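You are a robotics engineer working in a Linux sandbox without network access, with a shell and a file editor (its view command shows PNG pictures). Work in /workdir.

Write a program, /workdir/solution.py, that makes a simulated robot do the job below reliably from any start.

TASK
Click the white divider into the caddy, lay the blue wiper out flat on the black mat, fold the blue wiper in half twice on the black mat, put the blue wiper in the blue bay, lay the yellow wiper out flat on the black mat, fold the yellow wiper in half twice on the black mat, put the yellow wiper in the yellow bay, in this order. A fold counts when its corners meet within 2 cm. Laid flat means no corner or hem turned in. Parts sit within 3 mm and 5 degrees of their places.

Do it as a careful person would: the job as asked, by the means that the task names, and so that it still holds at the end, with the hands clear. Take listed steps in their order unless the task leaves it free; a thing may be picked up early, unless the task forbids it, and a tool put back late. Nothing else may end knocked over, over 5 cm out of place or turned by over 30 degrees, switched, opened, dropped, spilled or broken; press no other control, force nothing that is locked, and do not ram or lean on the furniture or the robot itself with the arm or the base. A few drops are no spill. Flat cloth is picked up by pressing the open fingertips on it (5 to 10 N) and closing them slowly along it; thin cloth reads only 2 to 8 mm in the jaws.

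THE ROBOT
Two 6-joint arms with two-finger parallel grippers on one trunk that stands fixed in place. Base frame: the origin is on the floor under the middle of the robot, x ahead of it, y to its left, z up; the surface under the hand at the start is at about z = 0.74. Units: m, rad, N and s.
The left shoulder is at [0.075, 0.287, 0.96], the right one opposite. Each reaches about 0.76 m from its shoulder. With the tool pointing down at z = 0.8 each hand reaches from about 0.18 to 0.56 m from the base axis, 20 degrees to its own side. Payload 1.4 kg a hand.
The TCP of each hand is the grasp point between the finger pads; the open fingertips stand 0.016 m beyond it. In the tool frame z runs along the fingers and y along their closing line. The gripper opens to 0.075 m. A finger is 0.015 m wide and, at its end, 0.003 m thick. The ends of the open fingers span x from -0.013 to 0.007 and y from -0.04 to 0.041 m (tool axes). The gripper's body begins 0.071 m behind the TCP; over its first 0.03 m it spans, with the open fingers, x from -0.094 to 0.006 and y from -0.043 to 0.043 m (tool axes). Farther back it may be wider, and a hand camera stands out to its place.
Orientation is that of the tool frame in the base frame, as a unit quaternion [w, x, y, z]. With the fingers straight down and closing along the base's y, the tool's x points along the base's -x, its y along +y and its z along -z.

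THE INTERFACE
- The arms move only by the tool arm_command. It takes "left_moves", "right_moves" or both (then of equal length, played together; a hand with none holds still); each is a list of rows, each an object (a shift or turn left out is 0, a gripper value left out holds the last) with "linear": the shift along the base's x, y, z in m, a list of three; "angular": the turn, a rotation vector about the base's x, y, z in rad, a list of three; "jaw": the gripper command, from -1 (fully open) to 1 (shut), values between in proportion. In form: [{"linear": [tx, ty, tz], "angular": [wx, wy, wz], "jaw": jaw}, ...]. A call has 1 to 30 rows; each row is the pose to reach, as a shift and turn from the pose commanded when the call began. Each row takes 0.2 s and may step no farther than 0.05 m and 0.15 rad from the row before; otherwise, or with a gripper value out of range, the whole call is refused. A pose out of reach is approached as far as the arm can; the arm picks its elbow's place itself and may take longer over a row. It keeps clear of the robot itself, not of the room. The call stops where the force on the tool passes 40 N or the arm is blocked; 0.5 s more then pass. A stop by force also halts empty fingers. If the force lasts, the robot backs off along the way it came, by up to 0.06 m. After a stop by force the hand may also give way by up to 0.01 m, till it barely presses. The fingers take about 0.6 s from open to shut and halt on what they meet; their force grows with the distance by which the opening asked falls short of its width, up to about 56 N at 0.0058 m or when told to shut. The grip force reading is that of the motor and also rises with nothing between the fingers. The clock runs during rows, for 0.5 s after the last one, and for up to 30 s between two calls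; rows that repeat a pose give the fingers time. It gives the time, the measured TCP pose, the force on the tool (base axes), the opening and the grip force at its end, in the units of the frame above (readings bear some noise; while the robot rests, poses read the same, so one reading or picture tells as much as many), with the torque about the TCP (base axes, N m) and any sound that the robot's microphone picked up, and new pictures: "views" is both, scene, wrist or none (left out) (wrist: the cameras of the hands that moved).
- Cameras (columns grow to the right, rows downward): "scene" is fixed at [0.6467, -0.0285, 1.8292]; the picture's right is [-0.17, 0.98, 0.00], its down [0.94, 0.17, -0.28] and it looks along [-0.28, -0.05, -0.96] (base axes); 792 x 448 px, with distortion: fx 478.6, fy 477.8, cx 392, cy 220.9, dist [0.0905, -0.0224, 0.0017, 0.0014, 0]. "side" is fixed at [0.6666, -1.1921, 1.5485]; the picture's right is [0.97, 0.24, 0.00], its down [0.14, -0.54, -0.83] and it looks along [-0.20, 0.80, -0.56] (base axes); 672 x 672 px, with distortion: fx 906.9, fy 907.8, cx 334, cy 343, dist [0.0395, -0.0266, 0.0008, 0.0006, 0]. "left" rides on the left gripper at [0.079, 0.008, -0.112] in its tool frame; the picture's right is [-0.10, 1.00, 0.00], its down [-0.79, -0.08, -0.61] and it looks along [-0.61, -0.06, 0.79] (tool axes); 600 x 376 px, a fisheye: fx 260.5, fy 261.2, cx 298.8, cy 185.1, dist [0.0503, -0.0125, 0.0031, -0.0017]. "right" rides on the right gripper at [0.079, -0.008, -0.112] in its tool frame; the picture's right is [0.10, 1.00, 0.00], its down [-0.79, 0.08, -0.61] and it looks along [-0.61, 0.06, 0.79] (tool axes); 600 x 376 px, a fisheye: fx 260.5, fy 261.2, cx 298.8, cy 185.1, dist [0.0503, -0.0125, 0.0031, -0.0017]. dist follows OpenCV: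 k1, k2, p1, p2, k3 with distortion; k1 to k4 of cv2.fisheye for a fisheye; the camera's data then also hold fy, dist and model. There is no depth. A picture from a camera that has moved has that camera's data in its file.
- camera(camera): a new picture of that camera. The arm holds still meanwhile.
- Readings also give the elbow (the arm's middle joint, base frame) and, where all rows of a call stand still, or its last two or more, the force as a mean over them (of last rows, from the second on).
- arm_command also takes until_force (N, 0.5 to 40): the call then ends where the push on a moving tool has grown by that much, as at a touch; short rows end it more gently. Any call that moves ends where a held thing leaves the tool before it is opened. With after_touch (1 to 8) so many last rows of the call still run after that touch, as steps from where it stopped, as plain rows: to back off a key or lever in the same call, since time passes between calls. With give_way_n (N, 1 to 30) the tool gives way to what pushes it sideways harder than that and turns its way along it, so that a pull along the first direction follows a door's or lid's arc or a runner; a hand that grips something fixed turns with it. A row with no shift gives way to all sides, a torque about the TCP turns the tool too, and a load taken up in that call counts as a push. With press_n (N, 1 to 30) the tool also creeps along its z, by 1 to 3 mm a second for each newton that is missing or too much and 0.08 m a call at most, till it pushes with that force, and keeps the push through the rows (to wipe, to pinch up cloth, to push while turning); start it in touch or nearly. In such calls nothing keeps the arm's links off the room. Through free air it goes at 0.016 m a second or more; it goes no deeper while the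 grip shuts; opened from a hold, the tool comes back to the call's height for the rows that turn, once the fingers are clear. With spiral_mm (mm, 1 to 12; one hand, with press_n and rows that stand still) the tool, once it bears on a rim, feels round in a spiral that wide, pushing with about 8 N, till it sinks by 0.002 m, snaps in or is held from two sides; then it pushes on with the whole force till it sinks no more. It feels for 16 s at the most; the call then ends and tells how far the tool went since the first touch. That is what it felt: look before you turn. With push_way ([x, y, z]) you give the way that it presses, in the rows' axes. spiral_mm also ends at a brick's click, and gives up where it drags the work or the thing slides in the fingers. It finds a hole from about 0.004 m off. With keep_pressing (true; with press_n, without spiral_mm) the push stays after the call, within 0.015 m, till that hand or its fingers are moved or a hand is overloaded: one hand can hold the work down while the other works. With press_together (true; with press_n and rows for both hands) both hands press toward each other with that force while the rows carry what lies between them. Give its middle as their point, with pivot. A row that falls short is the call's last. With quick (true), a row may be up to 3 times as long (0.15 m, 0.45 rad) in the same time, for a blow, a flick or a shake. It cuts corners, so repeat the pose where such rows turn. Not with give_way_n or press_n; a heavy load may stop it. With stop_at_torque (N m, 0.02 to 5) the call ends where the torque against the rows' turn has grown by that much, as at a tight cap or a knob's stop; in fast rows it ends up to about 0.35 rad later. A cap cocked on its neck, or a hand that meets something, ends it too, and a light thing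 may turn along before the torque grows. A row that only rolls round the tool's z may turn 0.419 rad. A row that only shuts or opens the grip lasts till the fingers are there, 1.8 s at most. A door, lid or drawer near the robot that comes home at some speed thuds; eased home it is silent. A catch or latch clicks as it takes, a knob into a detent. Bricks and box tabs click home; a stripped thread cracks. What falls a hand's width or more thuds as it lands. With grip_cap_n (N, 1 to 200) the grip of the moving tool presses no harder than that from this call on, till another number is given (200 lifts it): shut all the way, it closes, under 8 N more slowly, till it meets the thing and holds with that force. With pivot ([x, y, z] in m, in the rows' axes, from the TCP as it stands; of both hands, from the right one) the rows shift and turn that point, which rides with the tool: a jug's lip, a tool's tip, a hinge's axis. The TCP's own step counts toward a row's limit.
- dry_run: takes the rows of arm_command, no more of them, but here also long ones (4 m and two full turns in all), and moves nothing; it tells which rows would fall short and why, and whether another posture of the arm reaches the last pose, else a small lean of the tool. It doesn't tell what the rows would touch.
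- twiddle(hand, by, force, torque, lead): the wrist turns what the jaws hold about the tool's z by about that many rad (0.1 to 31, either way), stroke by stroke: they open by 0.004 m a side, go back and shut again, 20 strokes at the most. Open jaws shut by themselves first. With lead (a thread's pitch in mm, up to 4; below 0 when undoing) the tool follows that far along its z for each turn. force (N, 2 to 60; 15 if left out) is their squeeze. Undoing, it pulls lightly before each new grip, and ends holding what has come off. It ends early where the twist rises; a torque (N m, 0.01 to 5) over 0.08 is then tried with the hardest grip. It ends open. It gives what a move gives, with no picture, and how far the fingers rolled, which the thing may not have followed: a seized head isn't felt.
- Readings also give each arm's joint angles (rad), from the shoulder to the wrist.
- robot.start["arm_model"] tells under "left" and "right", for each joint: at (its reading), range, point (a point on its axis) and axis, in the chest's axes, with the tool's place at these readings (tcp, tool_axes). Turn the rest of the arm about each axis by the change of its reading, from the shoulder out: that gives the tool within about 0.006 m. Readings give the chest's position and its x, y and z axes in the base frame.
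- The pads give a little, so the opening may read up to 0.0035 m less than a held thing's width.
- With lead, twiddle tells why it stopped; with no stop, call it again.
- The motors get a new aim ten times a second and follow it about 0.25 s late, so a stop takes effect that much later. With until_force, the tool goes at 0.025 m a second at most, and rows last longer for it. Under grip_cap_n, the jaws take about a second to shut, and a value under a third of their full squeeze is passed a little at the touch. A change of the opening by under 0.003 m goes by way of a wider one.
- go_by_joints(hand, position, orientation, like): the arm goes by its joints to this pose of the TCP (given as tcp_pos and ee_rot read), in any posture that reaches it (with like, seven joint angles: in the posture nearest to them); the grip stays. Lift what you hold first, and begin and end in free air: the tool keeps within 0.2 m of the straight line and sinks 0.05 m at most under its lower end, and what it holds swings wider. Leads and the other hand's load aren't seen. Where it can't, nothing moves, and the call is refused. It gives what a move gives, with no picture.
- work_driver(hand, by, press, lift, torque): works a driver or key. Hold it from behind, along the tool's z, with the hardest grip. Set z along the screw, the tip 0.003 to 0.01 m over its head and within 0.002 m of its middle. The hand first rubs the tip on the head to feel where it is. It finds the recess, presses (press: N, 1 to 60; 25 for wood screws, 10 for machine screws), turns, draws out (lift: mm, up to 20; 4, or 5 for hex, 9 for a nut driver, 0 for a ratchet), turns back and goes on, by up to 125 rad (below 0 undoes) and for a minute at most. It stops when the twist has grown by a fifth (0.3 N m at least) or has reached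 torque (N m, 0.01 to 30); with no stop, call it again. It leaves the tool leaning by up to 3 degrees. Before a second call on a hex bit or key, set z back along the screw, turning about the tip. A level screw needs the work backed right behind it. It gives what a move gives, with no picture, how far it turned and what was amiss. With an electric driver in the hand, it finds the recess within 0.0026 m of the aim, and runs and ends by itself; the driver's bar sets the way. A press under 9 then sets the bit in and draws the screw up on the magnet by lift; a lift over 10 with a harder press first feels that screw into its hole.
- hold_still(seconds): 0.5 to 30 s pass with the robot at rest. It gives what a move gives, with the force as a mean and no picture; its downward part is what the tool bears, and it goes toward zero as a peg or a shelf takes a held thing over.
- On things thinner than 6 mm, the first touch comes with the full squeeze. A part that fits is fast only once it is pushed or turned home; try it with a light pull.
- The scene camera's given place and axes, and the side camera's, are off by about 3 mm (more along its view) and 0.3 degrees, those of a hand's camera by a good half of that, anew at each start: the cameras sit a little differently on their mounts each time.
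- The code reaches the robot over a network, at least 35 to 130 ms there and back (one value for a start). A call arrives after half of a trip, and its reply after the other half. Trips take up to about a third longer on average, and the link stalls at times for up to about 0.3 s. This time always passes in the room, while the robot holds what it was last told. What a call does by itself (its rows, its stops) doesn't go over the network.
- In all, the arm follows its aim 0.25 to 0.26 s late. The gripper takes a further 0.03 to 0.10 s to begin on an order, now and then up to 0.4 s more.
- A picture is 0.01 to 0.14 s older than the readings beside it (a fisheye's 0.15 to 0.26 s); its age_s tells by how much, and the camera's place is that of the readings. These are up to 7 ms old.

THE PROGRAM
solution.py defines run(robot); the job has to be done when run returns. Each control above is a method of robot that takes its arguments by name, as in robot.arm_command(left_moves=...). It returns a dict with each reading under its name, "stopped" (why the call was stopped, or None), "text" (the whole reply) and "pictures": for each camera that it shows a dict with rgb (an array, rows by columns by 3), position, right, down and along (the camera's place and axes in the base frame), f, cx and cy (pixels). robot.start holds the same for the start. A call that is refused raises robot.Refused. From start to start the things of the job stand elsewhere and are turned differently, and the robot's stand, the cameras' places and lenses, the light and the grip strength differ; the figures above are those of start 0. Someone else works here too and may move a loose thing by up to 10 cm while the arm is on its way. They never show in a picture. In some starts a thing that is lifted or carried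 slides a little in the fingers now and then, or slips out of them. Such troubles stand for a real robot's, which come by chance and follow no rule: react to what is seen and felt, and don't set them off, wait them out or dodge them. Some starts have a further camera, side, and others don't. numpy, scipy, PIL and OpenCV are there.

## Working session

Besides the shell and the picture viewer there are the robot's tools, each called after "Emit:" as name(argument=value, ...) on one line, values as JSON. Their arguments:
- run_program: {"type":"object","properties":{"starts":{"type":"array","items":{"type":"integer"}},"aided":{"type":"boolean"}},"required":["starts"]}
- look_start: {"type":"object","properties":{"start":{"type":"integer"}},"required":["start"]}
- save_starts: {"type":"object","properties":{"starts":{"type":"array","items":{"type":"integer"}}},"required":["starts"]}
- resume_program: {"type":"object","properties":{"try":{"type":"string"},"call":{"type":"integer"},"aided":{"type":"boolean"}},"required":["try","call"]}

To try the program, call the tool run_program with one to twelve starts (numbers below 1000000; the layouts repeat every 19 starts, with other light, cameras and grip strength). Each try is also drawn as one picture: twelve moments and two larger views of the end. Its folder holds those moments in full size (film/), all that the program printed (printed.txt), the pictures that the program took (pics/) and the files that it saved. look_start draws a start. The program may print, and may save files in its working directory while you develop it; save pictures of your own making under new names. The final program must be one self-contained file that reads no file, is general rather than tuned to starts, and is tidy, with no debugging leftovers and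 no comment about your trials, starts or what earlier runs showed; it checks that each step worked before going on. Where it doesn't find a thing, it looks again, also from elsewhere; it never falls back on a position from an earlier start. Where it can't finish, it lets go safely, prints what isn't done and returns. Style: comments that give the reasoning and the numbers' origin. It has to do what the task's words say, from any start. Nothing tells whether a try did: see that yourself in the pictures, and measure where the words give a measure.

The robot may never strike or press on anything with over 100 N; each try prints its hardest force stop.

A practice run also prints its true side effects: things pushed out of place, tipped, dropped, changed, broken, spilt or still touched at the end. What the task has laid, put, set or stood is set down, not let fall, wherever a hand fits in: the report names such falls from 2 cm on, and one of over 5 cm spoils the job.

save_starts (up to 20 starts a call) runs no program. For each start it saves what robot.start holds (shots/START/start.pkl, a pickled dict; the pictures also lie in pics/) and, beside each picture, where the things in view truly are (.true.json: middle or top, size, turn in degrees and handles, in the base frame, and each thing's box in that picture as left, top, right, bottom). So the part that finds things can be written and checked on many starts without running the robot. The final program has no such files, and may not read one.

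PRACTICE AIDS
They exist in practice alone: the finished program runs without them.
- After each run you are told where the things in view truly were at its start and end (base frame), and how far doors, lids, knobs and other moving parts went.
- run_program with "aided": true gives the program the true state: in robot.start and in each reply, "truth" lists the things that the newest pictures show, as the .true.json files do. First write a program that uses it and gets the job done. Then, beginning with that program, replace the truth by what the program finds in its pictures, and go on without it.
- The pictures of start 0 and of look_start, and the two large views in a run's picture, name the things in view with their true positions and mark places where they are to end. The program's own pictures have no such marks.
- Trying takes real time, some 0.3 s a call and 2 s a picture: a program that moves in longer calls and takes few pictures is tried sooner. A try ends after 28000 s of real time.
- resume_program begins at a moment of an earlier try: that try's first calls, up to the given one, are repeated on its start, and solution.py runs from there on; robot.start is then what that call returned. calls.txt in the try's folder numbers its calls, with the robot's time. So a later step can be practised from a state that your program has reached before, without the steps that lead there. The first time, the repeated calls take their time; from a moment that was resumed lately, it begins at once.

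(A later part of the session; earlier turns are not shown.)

```bash
cd /workdir && cat solution.py && ls parts && wc -l parts/* && cat dev.py
```

```text
import sys; sys.path.insert(0,'/workdir')
from dev import *
@guard
def run(robot):
    P.update(most=0.2,tries=2); whole(robot)
10_geometry.py
20_landmarks.py
30_arms.py
40_bench.py
50_divider.py
60_outline.py
70_handling.py
75_flat.py
80_fold.py
85_stow.py
  132 parts/10_geometry.py
   98 parts/20_landmarks.py
  328 parts/30_arms.py
  187 parts/40_bench.py
  202 parts/50_divider.py
  133 parts/60_outline.py
  174 parts/70_handling.py
  165 parts/75_flat.py
  170 parts/80_fold.py
  144 parts/85_stow.py
 1733 total
"""Development layer: loads the parts, logs to log.txt, keeps the truth."""
import glob, time, os, re, builtins, pickle, traceback
for _f in sorted(glob.glob('/workdir/parts/*.py')): exec(compile(open(_f).read(),_f,'exec'))
A=np.array
np.set_printoptions(suppress=True,linewidth=200,precision=4)
_log=None
def print(*a):
    global _log
    if _log is None: _log=open('log.txt','w')
    builtins.print(*a,file=_log,flush=True)
TRUTH={}
class Spy:
    def __init__(s,robot): s.r=robot; s.start=robot.start; s.Refused=robot.Refused; s.n=0; s.t=robot.start.get('t',0); s.keep(robot.start)
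    def keep(s,r):
        for x in r.get('truth',[]): TRUTH[x['name']]=x
    def __getattr__(s,name):
        def f(**kw):
            t0=time.time(); r=getattr(s.r,name)(**kw); s.n+=1; s.keep(r)
            if name=='arm_command':
                who='/'.join(x.name for x in traceback.extract_stack()[:-1] if x.name not in('play','g','<module>','_run_code','_run_module_as_main','run','move'))[-26:]
                o=''
                for h in HANDS:
                    if h+'_moves' in kw: o+=' | %s %s F%s gap %.1f g%.0f'%(h[0],r[h+'_tcp_pos'],r.get(h+'_mean force',r[h+'_force']),r[h+'_finger_gap']*1e3,r[h+'_grasp_force'])
                print('#%d %s t%.0f(+%.1f)'%(s.n,who,r['t'],r['t']-s.t)+o); s.t=r['t']
                for l in r['text'].split('\n'):
                    if not l.startswith(('t:','left_','right_','chest','left joints','right joints','stops so far')): print('      >>',l[:170])
            return r
        return f
_learn=Hand.learn
def learn(s,tip,turn,e,sp):
    g=s.error(tip,turn); _learn(s,tip,turn,e,sp); n=s.error(tip,turn)
    print('   look',s.name[0],np.degrees(n[:3]).round(1),(n[3:]*1e3).round(1),'change',np.degrees(n[:3]-g[:3]).round(1),((n-g)[3:]*1e3).round(1),'sd %.1f'%(np.sqrt(np.diag(sp)[3:].max())*1e3))
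Hand.learn=learn
def guard(f):
    def g(robot):
        try: f(Spy(robot))
        except Exception: print(traceback.format_exc()); builtins.print('EXC')
    return g
def seed(): return int(re.search(r'start(\d+)',os.getcwd()).group(1))
def own(name): return A(TRUTH[name+' wiper']['own_corners'])
def show(n):
    t=TRUTH.get(n+' wiper')
    if t: print('   TRUTH',n,t['own_corners'],t['lies_open'],t['top_z'])
_n=[0]
def save(im,label=''):
    im=np.ascontiguousarray(np.clip(im,0,255).astype(np.uint8)); cv2.putText(im,label,(4,im.shape[0]-6),0,0.45,(255,255,255),1)
    _n[0]+=1; cv2.imwrite('s%03d.png'%_n[0],im[:,:,::-1]); print('SNAP',_n[0],label)
import json
def d_mask(f,name):
    v=(f[...,2]-f[...,0])/(f[...,2]+f[...,0]+20); return v>0.25 if name=='blue' else v<-0.38
def runno(): return int(re.search(r'(\d+)_start',os.getcwd()).group(1))
def must(ok):
    if not ok: raise Trouble('short')
def fix_start(robot):
    if 'arm_model' not in robot.start: robot.start['arm_model']=pickle.load(open('/workdir/shots/%d/start.pkl'%(seed()%19),'rb'))['arm_model']
def spread(C): return max(norm(A(p)-q) for p in C for q in C)*1e3
HOOK={}
def DEBUG(what,s,*a):
    if what in HOOK: HOOK[what](s,*a)
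LAST=[None]; _ov=Workplace.overview
def ov(s): LAST[0]=_ov(s); return LAST[0]
Workplace.overview=ov
def rec(s,label,im=None,**kw):
    t=TRUTH.get('%s wiper'%s.colour); _n[0]+=1; d=dict(i=_n[0],l=label,col=s.colour,call=s.arms.robot.n,t=s.arms.reply['t'],gap=[s.arms.gap(h) for h in HANDS],sq=[s.arms.squeeze(h) for h in HANDS],**kw)
    if t: d.update(C=A(t['own_corners'])+s.bench.mat-TRUTH['black mat']['top'],open=t['lies_open'],top=t['top_z'])
    if im is not None: d['im']='p%03d.jpg'%_n[0]; cv2.imwrite(d['im'],np.clip(im,0,255).astype(np.uint8)[...,::-1],[1,92])
    with open('rec.jsonl','a') as f: f.write(json.dumps(d,default=lambda x:np.round(x,4).tolist())+'\n')
    print('REC',_n[0],label)
def keep(s,c,label):
    pickle.dump((dict(c,rgb=np.clip(c['rgb'],0,255).astype(np.uint8)),dict(TRUTH),s.bench.__dict__),open('k%03d_%s_%s.pkl'%(_n[0],s.colour,label),'wb'))
def top(s,m=None,r=0.25,px=300):
    m=s.bench.mat+[0,0.03+0.15*(s.outline is not None and s.outline.middle[1]>s.bench.mat[1]+0.2),0] if m is None else m
    v=TopView(LAST[0],m-r,m+r,0.746,2*r/px); im=np.clip(v.rgb,0,255).astype(np.uint8)
    if s.colour+' wiper' in TRUTH:
        for p in own(s.colour)+s.bench.mat-TRUTH['black mat']['top']: cv2.circle(im,tuple(np.round(v.cell(p)).astype(int)),1,(255,0,0),-1)
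    return im
_see=Handling.see
def see(s):
    o=_see(s)
    if isinstance(s,(LayFlat,ShakeOut)): q=Quad(o); rec(s,'see',top(s),share=o.share,sides=q.sides,blunt=q.bluntness,wav=q.waviness,Q=q.corners); keep(s,LAST[0],'see')
    return o
Handling.see=see
def quadrec(l,r): return lambda s,q:(rec(s,l,top(s,q.middle,r),share=s.outline.share,sides=q.sides,blunt=q.bluntness,wav=q.waviness,Q=q.corners,angle=q.angle),keep(s,LAST[0],l))
def wrist(l,h='right',crop=np.s_[20:320,130:470]): return lambda s,*a:rec(s,l,s.arms.picture(h)['rgb'][crop]*1.3,tip=s.arms.where(h)[0])
def closeup(s,q):
    quadrec('fold2',0.12)(s,q); a=s.arms; k=q.corners[1]; yaw=q.angle+65
    a.travel({'right':s.hand['right'].pose(at(k+toward(yaw)*0.06,MAT_Z+0.035),yaw,30)},gap=OPEN,views='wrist'); c=a.look('right'); x,y=np.clip(project(c,k),70,[530,300]).astype(int)
    rec(s,'close',cv2.resize(c['rgb'][y-70:y+70,x-70:x+70]*1.3,None,fx=2,fy=2),Q=q.corners); keep(s,c,'close')
def tips(s,c,h): rec(s,'tips_'+h[0],c['rgb'][40:300,120:480]*1.3,tip=c['hand'][0]); h=='right' and keep(s,c,'tips')
_pp={}
def _scooped(s,G):
    for h in G:
        if s.arms.gap(h)<0.0008 or isinstance(s,Stow): rec(s,'scoop_'+h[0],s.arms.picture(h)['rgb'][40:260,190:410]*1.3)
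HOOK.update(flat=quadrec('flat',0.19),fold1=quadrec('fold1',0.17),strip=quadrec('strip',0.17),fold2=closeup,tips=tips,ruck=wrist('ruck'),held=lambda s,q:rec(s,'held'),hung2=wrist('hung2'),scooped=_scooped,
    wall=wrist('wall'),stow=lambda s,c,oh:rec(s,'stow',top(s,s.bay+[0,0.15,0],0.28),oh=oh,bay=s.bay))
HOOK['in']=wrist('in')
whole=run
```

Emit:
run_program(starts=[100,101,102,103,104,105,106,107,108,109,110,111], aided=true)

```text
start 100: the program ran to its end; ended at 1033 s after 336 calls; force stops 0; side effects: none; picture: runs/164_start100/film.png
truly, at the start (base frame, m): white divider middle [0.347, -0.28, 0.771], turned 1.0 degrees; blue wiper middle [0.259, 0.297, 0.759], its own corners [[0.196, 0.389, 0.741], [0.236, 0.291, 0.741], [0.297, 0.195, 0.741], [0.31, 0.388, 0.743]], 31% lying open; black mat top [0.42, -0.04, 0.743], turned -90.0 degrees; blue bay top [0.306, -0.41, 0.744], turned -90.0 degrees; yellow wiper middle [0.544, 0.201, 0.758], its own corners [[0.528, 0.255, 0.746], [0.593, 0.209, 0.741], [0.62, 0.108, 0.745], [0.427, 0.216, 0.741]], 33% lying open; yellow bay top [0.494, -0.41, 0.744], turned -90.0 degrees; wiper caddy middle [0.4, -0.41, 0.758], turned -90.0 degrees
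truly, at the end (base frame, m): white divider middle [0.4, -0.41, 0.775], turned -90.0 degrees; blue wiper middle [0.324, -0.402, 0.75], its own corners [[0.397, -0.347, 0.762], [0.397, -0.347, 0.76], [0.397, -0.345, 0.759], [0.395, -0.364, 0.762]], 25% lying open; black mat top [0.42, -0.04, 0.743], turned -90.0 degrees; blue bay top [0.306, -0.41, 0.744], turned -90.0 degrees; yellow wiper middle [0.501, -0.398, 0.749], its own corners [[0.56, -0.341, 0.766], [0.549, -0.324, 0.766], [0.564, -0.326, 0.762], [0.559, -0.337, 0.755]], 26% lying open; yellow bay top [0.494, -0.41, 0.744], turned -90.0 degrees; wiper caddy middle [0.4, -0.41, 0.758], turned -90.0 degrees; folded blue t-shirt middle [0.402, 0.851, 0.769], turned -89.0 degrees; folded blue t-shirt middle [0.41, 0.842, 0.749], turned -91.0 degrees

start 101: the program ran to its end; ended at 371 s after 128 calls; force stops 0; side effects: none; picture: runs/164_start101/film.png
truly, at the start (base frame, m): white divider middle [0.374, -0.18, 0.771], turned 0.0 degrees; blue wiper middle [0.258, 0.406, 0.758], its own corners [[0.194, 0.498, 0.741], [0.236, 0.398, 0.741], [0.264, 0.302, 0.741], [0.332, 0.482, 0.743]], 32% lying open; black mat top [0.42, 0.06, 0.743], turned -90.0 degrees; blue bay top [0.306, -0.31, 0.744], turned -90.0 degrees; yellow wiper middle [0.522, 0.423, 0.757], its own corners [[0.493, 0.494, 0.741], [0.582, 0.436, 0.741], [0.597, 0.344, 0.741], [0.404, 0.427, 0.741]], 34% lying open; yellow bay top [0.494, -0.31, 0.744], turned -90.0 degrees; wiper caddy middle [0.4, -0.31, 0.758], turned -90.0 degrees
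truly, at the end (base frame, m): white divider middle [0.4, -0.31, 0.775], turned -90.0 degrees; blue wiper middle [0.435, 0.03, 0.745], its own corners [[0.58, 0.169, 0.752], [0.303, 0.167, 0.758], [0.292, -0.109, 0.744], [0.575, -0.113, 0.748]], 99% lying open; black mat top [0.42, 0.06, 0.743], turned -90.0 degrees; blue bay top [0.306, -0.31, 0.744], turned -90.0 degrees; yellow wiper middle [0.522, 0.423, 0.757], its own corners [[0.493, 0.494, 0.741], [0.582, 0.436, 0.741], [0.597, 0.344, 0.741], [0.396, 0.418, 0.744]], 34% lying open; yellow bay top [0.494, -0.31, 0.744], turned -90.0 degrees; wiper caddy middle [0.4, -0.31, 0.758], turned -90.0 degrees

start 102: the program ran to its end; ended at 693 s after 223 calls; force stops 0; side effects: none; picture: runs/164_start102/film.png
truly, at the start (base frame, m): white divider middle [0.396, -0.275, 0.771], turned 0.0 degrees; blue wiper middle [0.325, 0.29, 0.763], its own corners [[0.246, 0.356, 0.741], [0.298, 0.286, 0.741], [0.316, 0.213, 0.741], [0.419, 0.348, 0.744]], 26% lying open; black mat top [0.47, -0.04, 0.743], turned -90.0 degrees; blue bay top [0.356, -0.41, 0.744], turned -90.0 degrees; yellow wiper middle [0.635, 0.287, 0.757], its own corners [[0.626, 0.358, 0.741], [0.681, 0.268, 0.741], [0.664, 0.173, 0.745], [0.512, 0.341, 0.741]], 35% lying open; yellow bay top [0.544, -0.41, 0.744], turned -90.0 degrees; wiper caddy middle [0.45, -0.41, 0.758], turned -90.0 degrees
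truly, at the end (base frame, m): white divider middle [0.45, -0.41, 0.775], turned -90.0 degrees; blue wiper middle [0.354, -0.405, 0.749], its own corners [[0.428, -0.333, 0.747], [0.421, -0.333, 0.746], [0.423, -0.335, 0.745], [0.397, -0.346, 0.753]], 26% lying open; black mat top [0.47, -0.04, 0.743], turned -90.0 degrees; blue bay top [0.356, -0.41, 0.744], turned -90.0 degrees; yellow wiper middle [0.547, -0.406, 0.75], its own corners [[0.613, -0.349, 0.757], [0.616, -0.338, 0.748], [0.607, -0.338, 0.76], [0.618, -0.345, 0.755]], 24% lying open; yellow bay top [0.544, -0.41, 0.744], turned -90.0 degrees; wiper caddy middle [0.45, -0.41, 0.758], turned -90.0 degrees

start 103: the program ran to its end; ended at 658 s after 216 calls; force stops 0; side effects: none; picture: runs/164_start103/film.png
truly, at the start (base frame, m): white divider middle [0.345, -0.264, 0.771], turned 7.0 degrees; blue wiper middle [0.308, 0.305, 0.761], its own corners [[0.249, 0.395, 0.741], [0.286, 0.303, 0.741], [0.305, 0.217, 0.741], [0.375, 0.382, 0.743]], 28% lying open; black mat top [0.47, -0.04, 0.743], turned -90.0 degrees; blue bay top [0.356, -0.41, 0.744], turned -90.0 degrees; yellow wiper middle [0.604, 0.276, 0.757], its own corners [[0.594, 0.358, 0.741], [0.662, 0.286, 0.741], [0.656, 0.169, 0.743], [0.496, 0.314, 0.741]], 33% lying open; yellow bay top [0.544, -0.41, 0.744], turned -90.0 degrees; wiper caddy middle [0.45, -0.41, 0.758], turned -90.0 degrees
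truly, at the end (base frame, m): white divider middle [0.45, -0.41, 0.775], turned -90.0 degrees; blue wiper middle [0.356, -0.407, 0.749], its own corners [[0.408, -0.328, 0.754], [0.427, -0.336, 0.747], [0.43, -0.334, 0.745], [0.415, -0.363, 0.752]], 28% lying open; black mat top [0.47, -0.04, 0.743], turned -90.0 degrees; blue bay top [0.356, -0.41, 0.744], turned -90.0 degrees; yellow wiper middle [0.542, -0.391, 0.75], its own corners [[0.615, -0.34, 0.754], [0.6, -0.321, 0.764], [0.595, -0.321, 0.778], [0.595, -0.326, 0.764]], 27% lying open; yellow bay top [0.544, -0.41, 0.744], turned -90.0 degrees; wiper caddy middle [0.45, -0.41, 0.758], turned -90.0 degrees

start 104: the program ran to its end; ended at 430 s after 135 calls; force stops 0; side effects: none; picture: runs/164_start104/film.png
truly, at the start (base frame, m): white divider middle [0.377, -0.279, 0.771], turned -4.0 degrees; blue wiper middle [0.295, 0.271, 0.76], its own corners [[0.241, 0.359, 0.741], [0.261, 0.258, 0.741], [0.294, 0.175, 0.741], [0.361, 0.342, 0.743]], 31% lying open; black mat top [0.42, -0.04, 0.743], turned -90.0 degrees; blue bay top [0.306, -0.41, 0.744], turned -90.0 degrees; yellow wiper middle [0.573, 0.25, 0.757], its own corners [[0.564, 0.323, 0.741], [0.629, 0.239, 0.741], [0.614, 0.137, 0.744], [0.459, 0.299, 0.741]], 35% lying open; yellow bay top [0.494, -0.41, 0.744], turned -90.0 degrees; wiper caddy middle [0.4, -0.41, 0.758], turned -90.0 degrees
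truly, at the end (base frame, m): white divider middle [0.4, -0.41, 0.775], turned -90.0 degrees; blue wiper middle [0.434, -0.054, 0.745], its own corners [[0.571, -0.199, 0.75], [0.57, 0.078, 0.744], [0.304, 0.086, 0.744], [0.298, -0.183, 0.744]], 98% lying open; black mat top [0.42, -0.04, 0.743], turned -90.0 degrees; blue bay top [0.306, -0.41, 0.744], turned -90.0 degrees; yellow wiper middle [0.573, 0.25, 0.757], its own corners [[0.564, 0.323, 0.741], [0.629, 0.239, 0.741], [0.614, 0.137, 0.744], [0.459, 0.299, 0.741]], 35% lying open; yellow bay top [0.494, -0.41, 0.744], turned -90.0 degrees; wiper caddy middle [0.4, -0.41, 0.758], turned -90.0 degrees; folded blue t-shirt middle [0.402, 0.851, 0.769], turned -89.0 degrees; folded blue t-shirt middle [0.41, 0.842, 0.749], turned -91.0 degrees

start 105: the program ran to its end; ended at 660 s after 212 calls; force stops 0; side effects: none; picture: runs/164_start105/film.png
truly, at the start (base frame, m): white divider middle [0.292, -0.375, 0.771], turned -179.0 degrees; blue wiper middle [0.279, 0.178, 0.761], its own corners [[0.22, 0.261, 0.741], [0.244, 0.174, 0.741], [0.274, 0.081, 0.741], [0.348, 0.257, 0.743]], 31% lying open; black mat top [0.42, -0.14, 0.743], turned -90.0 degrees; blue bay top [0.306, -0.51, 0.744], turned -90.0 degrees; yellow wiper middle [0.552, 0.156, 0.757], its own corners [[0.547, 0.228, 0.741], [0.605, 0.148, 0.741], [0.592, 0.043, 0.744], [0.429, 0.215, 0.741]], 36% lying open; yellow bay top [0.494, -0.51, 0.744], turned -90.0 degrees; wiper caddy middle [0.4, -0.51, 0.758], turned -90.0 degrees
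truly, at the end (base frame, m): white divider middle [0.4, -0.51, 0.775], turned 90.0 degrees; blue wiper middle [0.306, -0.494, 0.75], its own corners [[0.35, -0.427, 0.779], [0.374, -0.429, 0.746], [0.379, -0.431, 0.745], [0.335, -0.432, 0.752]], 27% lying open; black mat top [0.42, -0.14, 0.743], turned -90.0 degrees; blue bay top [0.306, -0.51, 0.744], turned -90.0 degrees; yellow wiper middle [0.496, -0.497, 0.749], its own corners [[0.58, -0.447, 0.751], [0.55, -0.424, 0.745], [0.539, -0.421, 0.774], [0.578, -0.445, 0.749]], 29% lying open; yellow bay top [0.494, -0.51, 0.744], turned -90.0 degrees; wiper caddy middle [0.4, -0.51, 0.758], turned -90.0 degrees; folded blue t-shirt middle [0.402, 0.751, 0.769], turned -89.0 degrees; folded blue t-shirt middle [0.41, 0.742, 0.749], turned -91.0 degrees

start 106: the program ran to its end; ended at 689 s after 222 calls; force stops 0; side effects: none; picture: runs/164_start106/film.png
truly, at the start (base frame, m): white divider middle [0.37, -0.22, 0.771], turned 0.0 degrees; blue wiper middle [0.295, 0.321, 0.76], its own corners [[0.241, 0.409, 0.741], [0.261, 0.308, 0.741], [0.294, 0.225, 0.741], [0.361, 0.392, 0.743]], 31% lying open; black mat top [0.42, 0.01, 0.743], turned -90.0 degrees; blue bay top [0.306, -0.36, 0.744], turned -90.0 degrees; yellow wiper middle [0.557, 0.359, 0.758], its own corners [[0.553, 0.424, 0.742], [0.609, 0.351, 0.741], [0.625, 0.281, 0.741], [0.429, 0.354, 0.741]], 32% lying open; yellow bay top [0.494, -0.36, 0.744], turned -90.0 degrees; wiper caddy middle [0.4, -0.36, 0.758], turned -90.0 degrees
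truly, at the end (base frame, m): white divider middle [0.4, -0.36, 0.775], turned -90.0 degrees; blue wiper middle [0.301, -0.338, 0.75], its own corners [[0.341, -0.273, 0.781], [0.359, -0.27, 0.777], [0.374, -0.274, 0.757], [0.349, -0.286, 0.756]], 26% lying open; black mat top [0.42, 0.01, 0.743], turned -90.0 degrees; blue bay top [0.306, -0.36, 0.744], turned -90.0 degrees; yellow wiper middle [0.504, -0.343, 0.749], its own corners [[0.579, -0.287, 0.761], [0.556, -0.276, 0.745], [0.576, -0.277, 0.748], [0.566, -0.274, 0.772]], 26% lying open; yellow bay top [0.494, -0.36, 0.744], turned -90.0 degrees; wiper caddy middle [0.4, -0.36, 0.758], turned -90.0 degrees

start 107: the program ran to its end; ended at 387 s after 127 calls; force stops 0; side effects: none; picture: runs/164_start107/film.png
truly, at the start (base frame, m): white divider middle [0.416, -0.331, 0.771], turned -1.0 degrees; blue wiper middle [0.315, 0.232, 0.76], its own corners [[0.25, 0.313, 0.741], [0.281, 0.217, 0.741], [0.328, 0.131, 0.741], [0.38, 0.312, 0.743]], 30% lying open; black mat top [0.47, -0.09, 0.743], turned -90.0 degrees; blue bay top [0.356, -0.46, 0.744], turned -90.0 degrees; yellow wiper middle [0.609, 0.187, 0.757], its own corners [[0.594, 0.265, 0.741], [0.663, 0.197, 0.741], [0.684, 0.088, 0.747], [0.467, 0.2, 0.741]], 38% lying open; yellow bay top [0.544, -0.46, 0.744], turned -90.0 degrees; wiper caddy middle [0.45, -0.46, 0.758], turned -90.0 degrees
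truly, at the end (base frame, m): white divider middle [0.45, -0.46, 0.775], turned -90.0 degrees; blue wiper middle [0.419, -0.116, 0.745], its own corners [[0.559, 0.025, 0.744], [0.286, 0.013, 0.764], [0.284, -0.259, 0.749], [0.562, -0.254, 0.746]], 99% lying open; black mat top [0.47, -0.09, 0.743], turned -90.0 degrees; blue bay top [0.356, -0.46, 0.744], turned -90.0 degrees; yellow wiper middle [0.609, 0.187, 0.757], its own corners [[0.594, 0.265, 0.741], [0.663, 0.197, 0.741], [0.684, 0.088, 0.747], [0.467, 0.2, 0.741]], 38% lying open; yellow bay top [0.544, -0.46, 0.744], turned -90.0 degrees; wiper caddy middle [0.45, -0.46, 0.758], turned -90.0 degrees; folded blue t-shirt middle [0.452, 0.801, 0.769], turned -89.0 degrees; folded blue t-shirt middle [0.46, 0.792, 0.749], turned -91.0 degrees

start 108: the program ran to its end; ended at 410 s after 130 calls; force stops 0; side effects: none; picture: runs/164_start108/film.png
truly, at the start (base frame, m): white divider middle [0.445, -0.379, 0.771], turned -2.0 degrees; blue wiper middle [0.338, 0.187, 0.762], its own corners [[0.276, 0.274, 0.741], [0.312, 0.191, 0.741], [0.335, 0.076, 0.744], [0.413, 0.261, 0.743]], 30% lying open; black mat top [0.47, -0.14, 0.743], turned -90.0 degrees; blue bay top [0.356, -0.51, 0.744], turned -90.0 degrees; yellow wiper middle [0.592, 0.119, 0.759], its own corners [[0.548, 0.188, 0.741], [0.638, 0.135, 0.741], [0.677, 0.041, 0.744], [0.482, 0.132, 0.741]], 33% lying open; yellow bay top [0.544, -0.51, 0.744], turned -90.0 degrees; wiper caddy middle [0.45, -0.51, 0.758], turned -90.0 degrees
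truly, at the end (base frame, m): white divider middle [0.45, -0.51, 0.775], turned -90.0 degrees; blue wiper middle [0.434, -0.186, 0.753], its own corners [[0.578, -0.273, 0.745], [0.375, -0.169, 0.752], [0.337, -0.032, 0.751], [0.429, -0.274, 0.746]], 29% lying open; black mat top [0.47, -0.14, 0.743], turned -90.0 degrees; blue bay top [0.356, -0.51, 0.744], turned -90.0 degrees; yellow wiper middle [0.592, 0.119, 0.759], its own corners [[0.548, 0.188, 0.741], [0.638, 0.135, 0.741], [0.677, 0.041, 0.744], [0.482, 0.132, 0.741]], 33% lying open; yellow bay top [0.544, -0.51, 0.744], turned -90.0 degrees; wiper caddy middle [0.45, -0.51, 0.758], turned -90.0 degrees; folded blue t-shirt middle [0.452, 0.751, 0.769], turned -89.0 degrees; folded blue t-shirt middle [0.46, 0.742, 0.749], turned -91.0 degrees

start 109: the program ran to its end; ended at 634 s after 199 calls; force stops 0; side effects: none; picture: runs/164_start109/film.png
truly, at the start (base frame, m): white divider middle [0.412, -0.226, 0.771], turned 3.0 degrees; blue wiper middle [0.345, 0.321, 0.76], its own corners [[0.291, 0.409, 0.741], [0.311, 0.308, 0.741], [0.344, 0.225, 0.741], [0.411, 0.392, 0.743]], 31% lying open; black mat top [0.47, 0.01, 0.743], turned -90.0 degrees; blue bay top [0.356, -0.36, 0.744], turned -90.0 degrees; yellow wiper middle [0.646, 0.305, 0.756], its own corners [[0.602, 0.373, 0.741], [0.701, 0.328, 0.741], [0.721, 0.206, 0.741], [0.52, 0.295, 0.741]], 36% lying open; yellow bay top [0.544, -0.36, 0.744], turned -90.0 degrees; wiper caddy middle [0.45, -0.36, 0.758], turned -90.0 degrees
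truly, at the end (base frame, m): white divider middle [0.45, -0.36, 0.775], turned -90.0 degrees; blue wiper middle [0.357, -0.356, 0.749], its own corners [[0.408, -0.276, 0.754], [0.443, -0.3, 0.752], [0.444, -0.302, 0.751], [0.389, -0.291, 0.752]], 28% lying open; black mat top [0.47, 0.01, 0.743], turned -90.0 degrees; blue bay top [0.356, -0.36, 0.744], turned -90.0 degrees; yellow wiper middle [0.542, -0.352, 0.749], its own corners [[0.611, -0.282, 0.758], [0.584, -0.293, 0.751], [0.618, -0.293, 0.745], [0.622, -0.291, 0.746]], 26% lying open; yellow bay top [0.544, -0.36, 0.744], turned -90.0 degrees; wiper caddy middle [0.45, -0.36, 0.758], turned -90.0 degrees

start 110: the program ran to its end; ended at 660 s after 218 calls; force stops 0; side effects: none; picture: runs/164_start110/film.png
truly, at the start (base frame, m): white divider middle [0.467, -0.18, 0.771], turned 1.0 degrees; blue wiper middle [0.324, 0.369, 0.762], its own corners [[0.258, 0.447, 0.741], [0.296, 0.369, 0.741], [0.311, 0.278, 0.741], [0.401, 0.44, 0.743]], 28% lying open; black mat top [0.47, 0.06, 0.743], turned -90.0 degrees; blue bay top [0.356, -0.31, 0.744], turned -90.0 degrees; yellow wiper middle [0.583, 0.338, 0.759], its own corners [[0.56, 0.401, 0.741], [0.643, 0.337, 0.741], [0.662, 0.262, 0.744], [0.449, 0.335, 0.741]], 33% lying open; yellow bay top [0.544, -0.31, 0.744], turned -90.0 degrees; wiper caddy middle [0.45, -0.31, 0.758], turned -90.0 degrees
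truly, at the end (base frame, m): white divider middle [0.45, -0.31, 0.775], turned -90.0 degrees; blue wiper middle [0.36, -0.304, 0.749], its own corners [[0.415, -0.225, 0.752], [0.43, -0.233, 0.747], [0.432, -0.236, 0.747], [0.419, -0.246, 0.755]], 26% lying open; black mat top [0.47, 0.06, 0.743], turned -90.0 degrees; blue bay top [0.356, -0.31, 0.744], turned -90.0 degrees; yellow wiper middle [0.544, -0.299, 0.748], its own corners [[0.598, -0.221, 0.765], [0.585, -0.236, 0.753], [0.608, -0.222, 0.745], [0.6, -0.227, 0.747]], 26% lying open; yellow bay top [0.544, -0.31, 0.744], turned -90.0 degrees

start 111: the program ran to its end; ended at 434 s after 138 calls; force stops 0; side effects: none; picture: runs/164_start111/film.png
truly, at the start (base frame, m): white divider middle [0.431, -0.219, 0.771], turned 173.0 degrees; blue wiper middle [0.395, 0.321, 0.76], its own corners [[0.341, 0.409, 0.741], [0.361, 0.308, 0.741], [0.394, 0.225, 0.741], [0.461, 0.392, 0.743]], 31% lying open; black mat top [0.52, 0.01, 0.743], turned -90.0 degrees; blue bay top [0.406, -0.36, 0.744], turned -90.0 degrees; yellow wiper middle [0.65, 0.353, 0.756], its own corners [[0.616, 0.405, 0.741], [0.701, 0.343, 0.741], [0.724, 0.242, 0.741], [0.527, 0.358, 0.741]], 36% lying open; yellow bay top [0.594, -0.36, 0.744], turned -90.0 degrees; wiper caddy middle [0.5, -0.36, 0.758], turned -90.0 degrees
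truly, at the end (base frame, m): white divider middle [0.5, -0.36, 0.775], turned 90.0 degrees; blue wiper middle [0.468, -0.022, 0.745], its own corners [[0.613, 0.117, 0.751], [0.332, 0.118, 0.75], [0.322, -0.159, 0.75], [0.596, -0.158, 0.744]], 97% lying open; black mat top [0.52, 0.01, 0.743], turned -90.0 degrees; blue bay top [0.406, -0.36, 0.744], turned -90.0 degrees; yellow wiper middle [0.65, 0.353, 0.756], its own corners [[0.616, 0.405, 0.741], [0.701, 0.343, 0.741], [0.724, 0.242, 0.741], [0.527, 0.358, 0.741]], 36% lying open; yellow bay top [0.594, -0.36, 0.744], turned -90.0 degrees
```

```bash
cd /workdir && python3 an.py table+notes 164
```

```text
22:48:24
start  shear | d far,near e far,near | G ruck,held | end UF UN LN (lat) spread top | sides | stowed
 100b@62  -4  -1 | -3  -2  -3  -3 |  4  13 |-15 -11  -3 ( -6   3   7) = 18 26 |142 149 145 143 | 19  19
 100y@186 -8  -6 |-21 -16 -42  -6
 100y@272  1   8 | -4   5 -10   4 | 13  20 |-16 -26 -13 (-13 -11 -18) = 29 26 |148 142 141 144 | 30  20
 102b@45 -11 -14 | -9  -7  -4  -4 | 12  14 |-19  -5   0 (  3  18  24) = 28 25 |146 162 148 139 | 18  39  34
 102y@155 -7   3 | -2   1   0   2 |  9  13 |  2 -41  -1 (  7  30   9) = 56 26 |132 150 143 146 | 65  66  15
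 103b@55 -13  -2 |-18 -12 -26  -3 | 15  33 |-39 -21 -16 (-25 -14  -8) = 46 31 |162 149 150 139 | 37  38  36
 103y@156  7   9 |  4   9  -3   0 |  5  12 | -1  -4  14 ( -3   4   9) = 21 16 |154 150 140 140 | 19  37
 105b@69  -7  -5 | -6  -6   0  -1 |  2  10 |-14 -33 -27 (  0 -23 -18) = 40 18 |162 141 143 135 | 41  42  45
 105y@154 18  16 |  5   9  -4   3 |  6   7 |  1 -22 -14 ( -4  39  58) = 64 24 |111 168 140 137 | 56  54
 106b@59   6   6 |  1   3  -3  -7 |  5  25 |-15 -20  -1 ( -8 -12   2) = 24 30 |154 144 142 145 | 41  42  41
 106y@158  2  -1 | -7  -6  -7  17 |  3   6 |-17 -18 -18 (-13  12  -8) = 29 27 |155 159 141 142 | 23  30
 109b@45 -15 -15 |-10  -7   2  -3 |  4  13 |-17 -36 -30 ( -3 -21 -17) = 41 21 |158 144 139 138 | 44  69  56
 109y@133 -2  -6 | -8  -4  13  12 |  5  11 |-16 -22 -14 ( 12   2  -6) = 22 26 |148 145 131 146 | 49  38
 110b@65  -9  -7 | -6  -3  -1   2 |  8  24 |-28 -24 -16 ( -8  -5  -2) = 29 28 |167 145 138 146 | 28  31  31  22
 110y@160 -9 -17 | -5 -13   0 -16 | -4   3 |-19 -20 -17 ( -5 -11   5) = 26 23 |153 147 143 149 | 42  28
100 done 5 sees [6, 16] Folding yellow : corners of first fold do not meet
101 done 1 sees [12, 0] Laying blue : it is not in fingers x4; Giving up: it does not lie flat.
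102 done 5 sees [4, 5] 
103 done 5 sees [5, 5] Laying yellow : it is not in fingers
104 done 1 sees [12, 0] Giving up: it does not lie flat.
105 done 5 sees [6, 3] Laying blue : it is not in fingers
106 done 5 sees [5, 4] 
107 done 1 sees [12, 0] Laying blue : it has been moved; Laying blue : it is not in fingers x3; Giving up: it does not lie flat.
108 done 1 sees [12, 0] Laying blue : it is not in fingers x2; Laying blue : it has been moved x2; Giving up: it does not lie flat.
109 done 5 sees [4, 3] 
110 done 5 sees [6, 3] Laying blue : it is not in fingers x3; Putting blue : it has been moved
111 done 1 sees [12, 0] Giving up: it does not lie flat.
```

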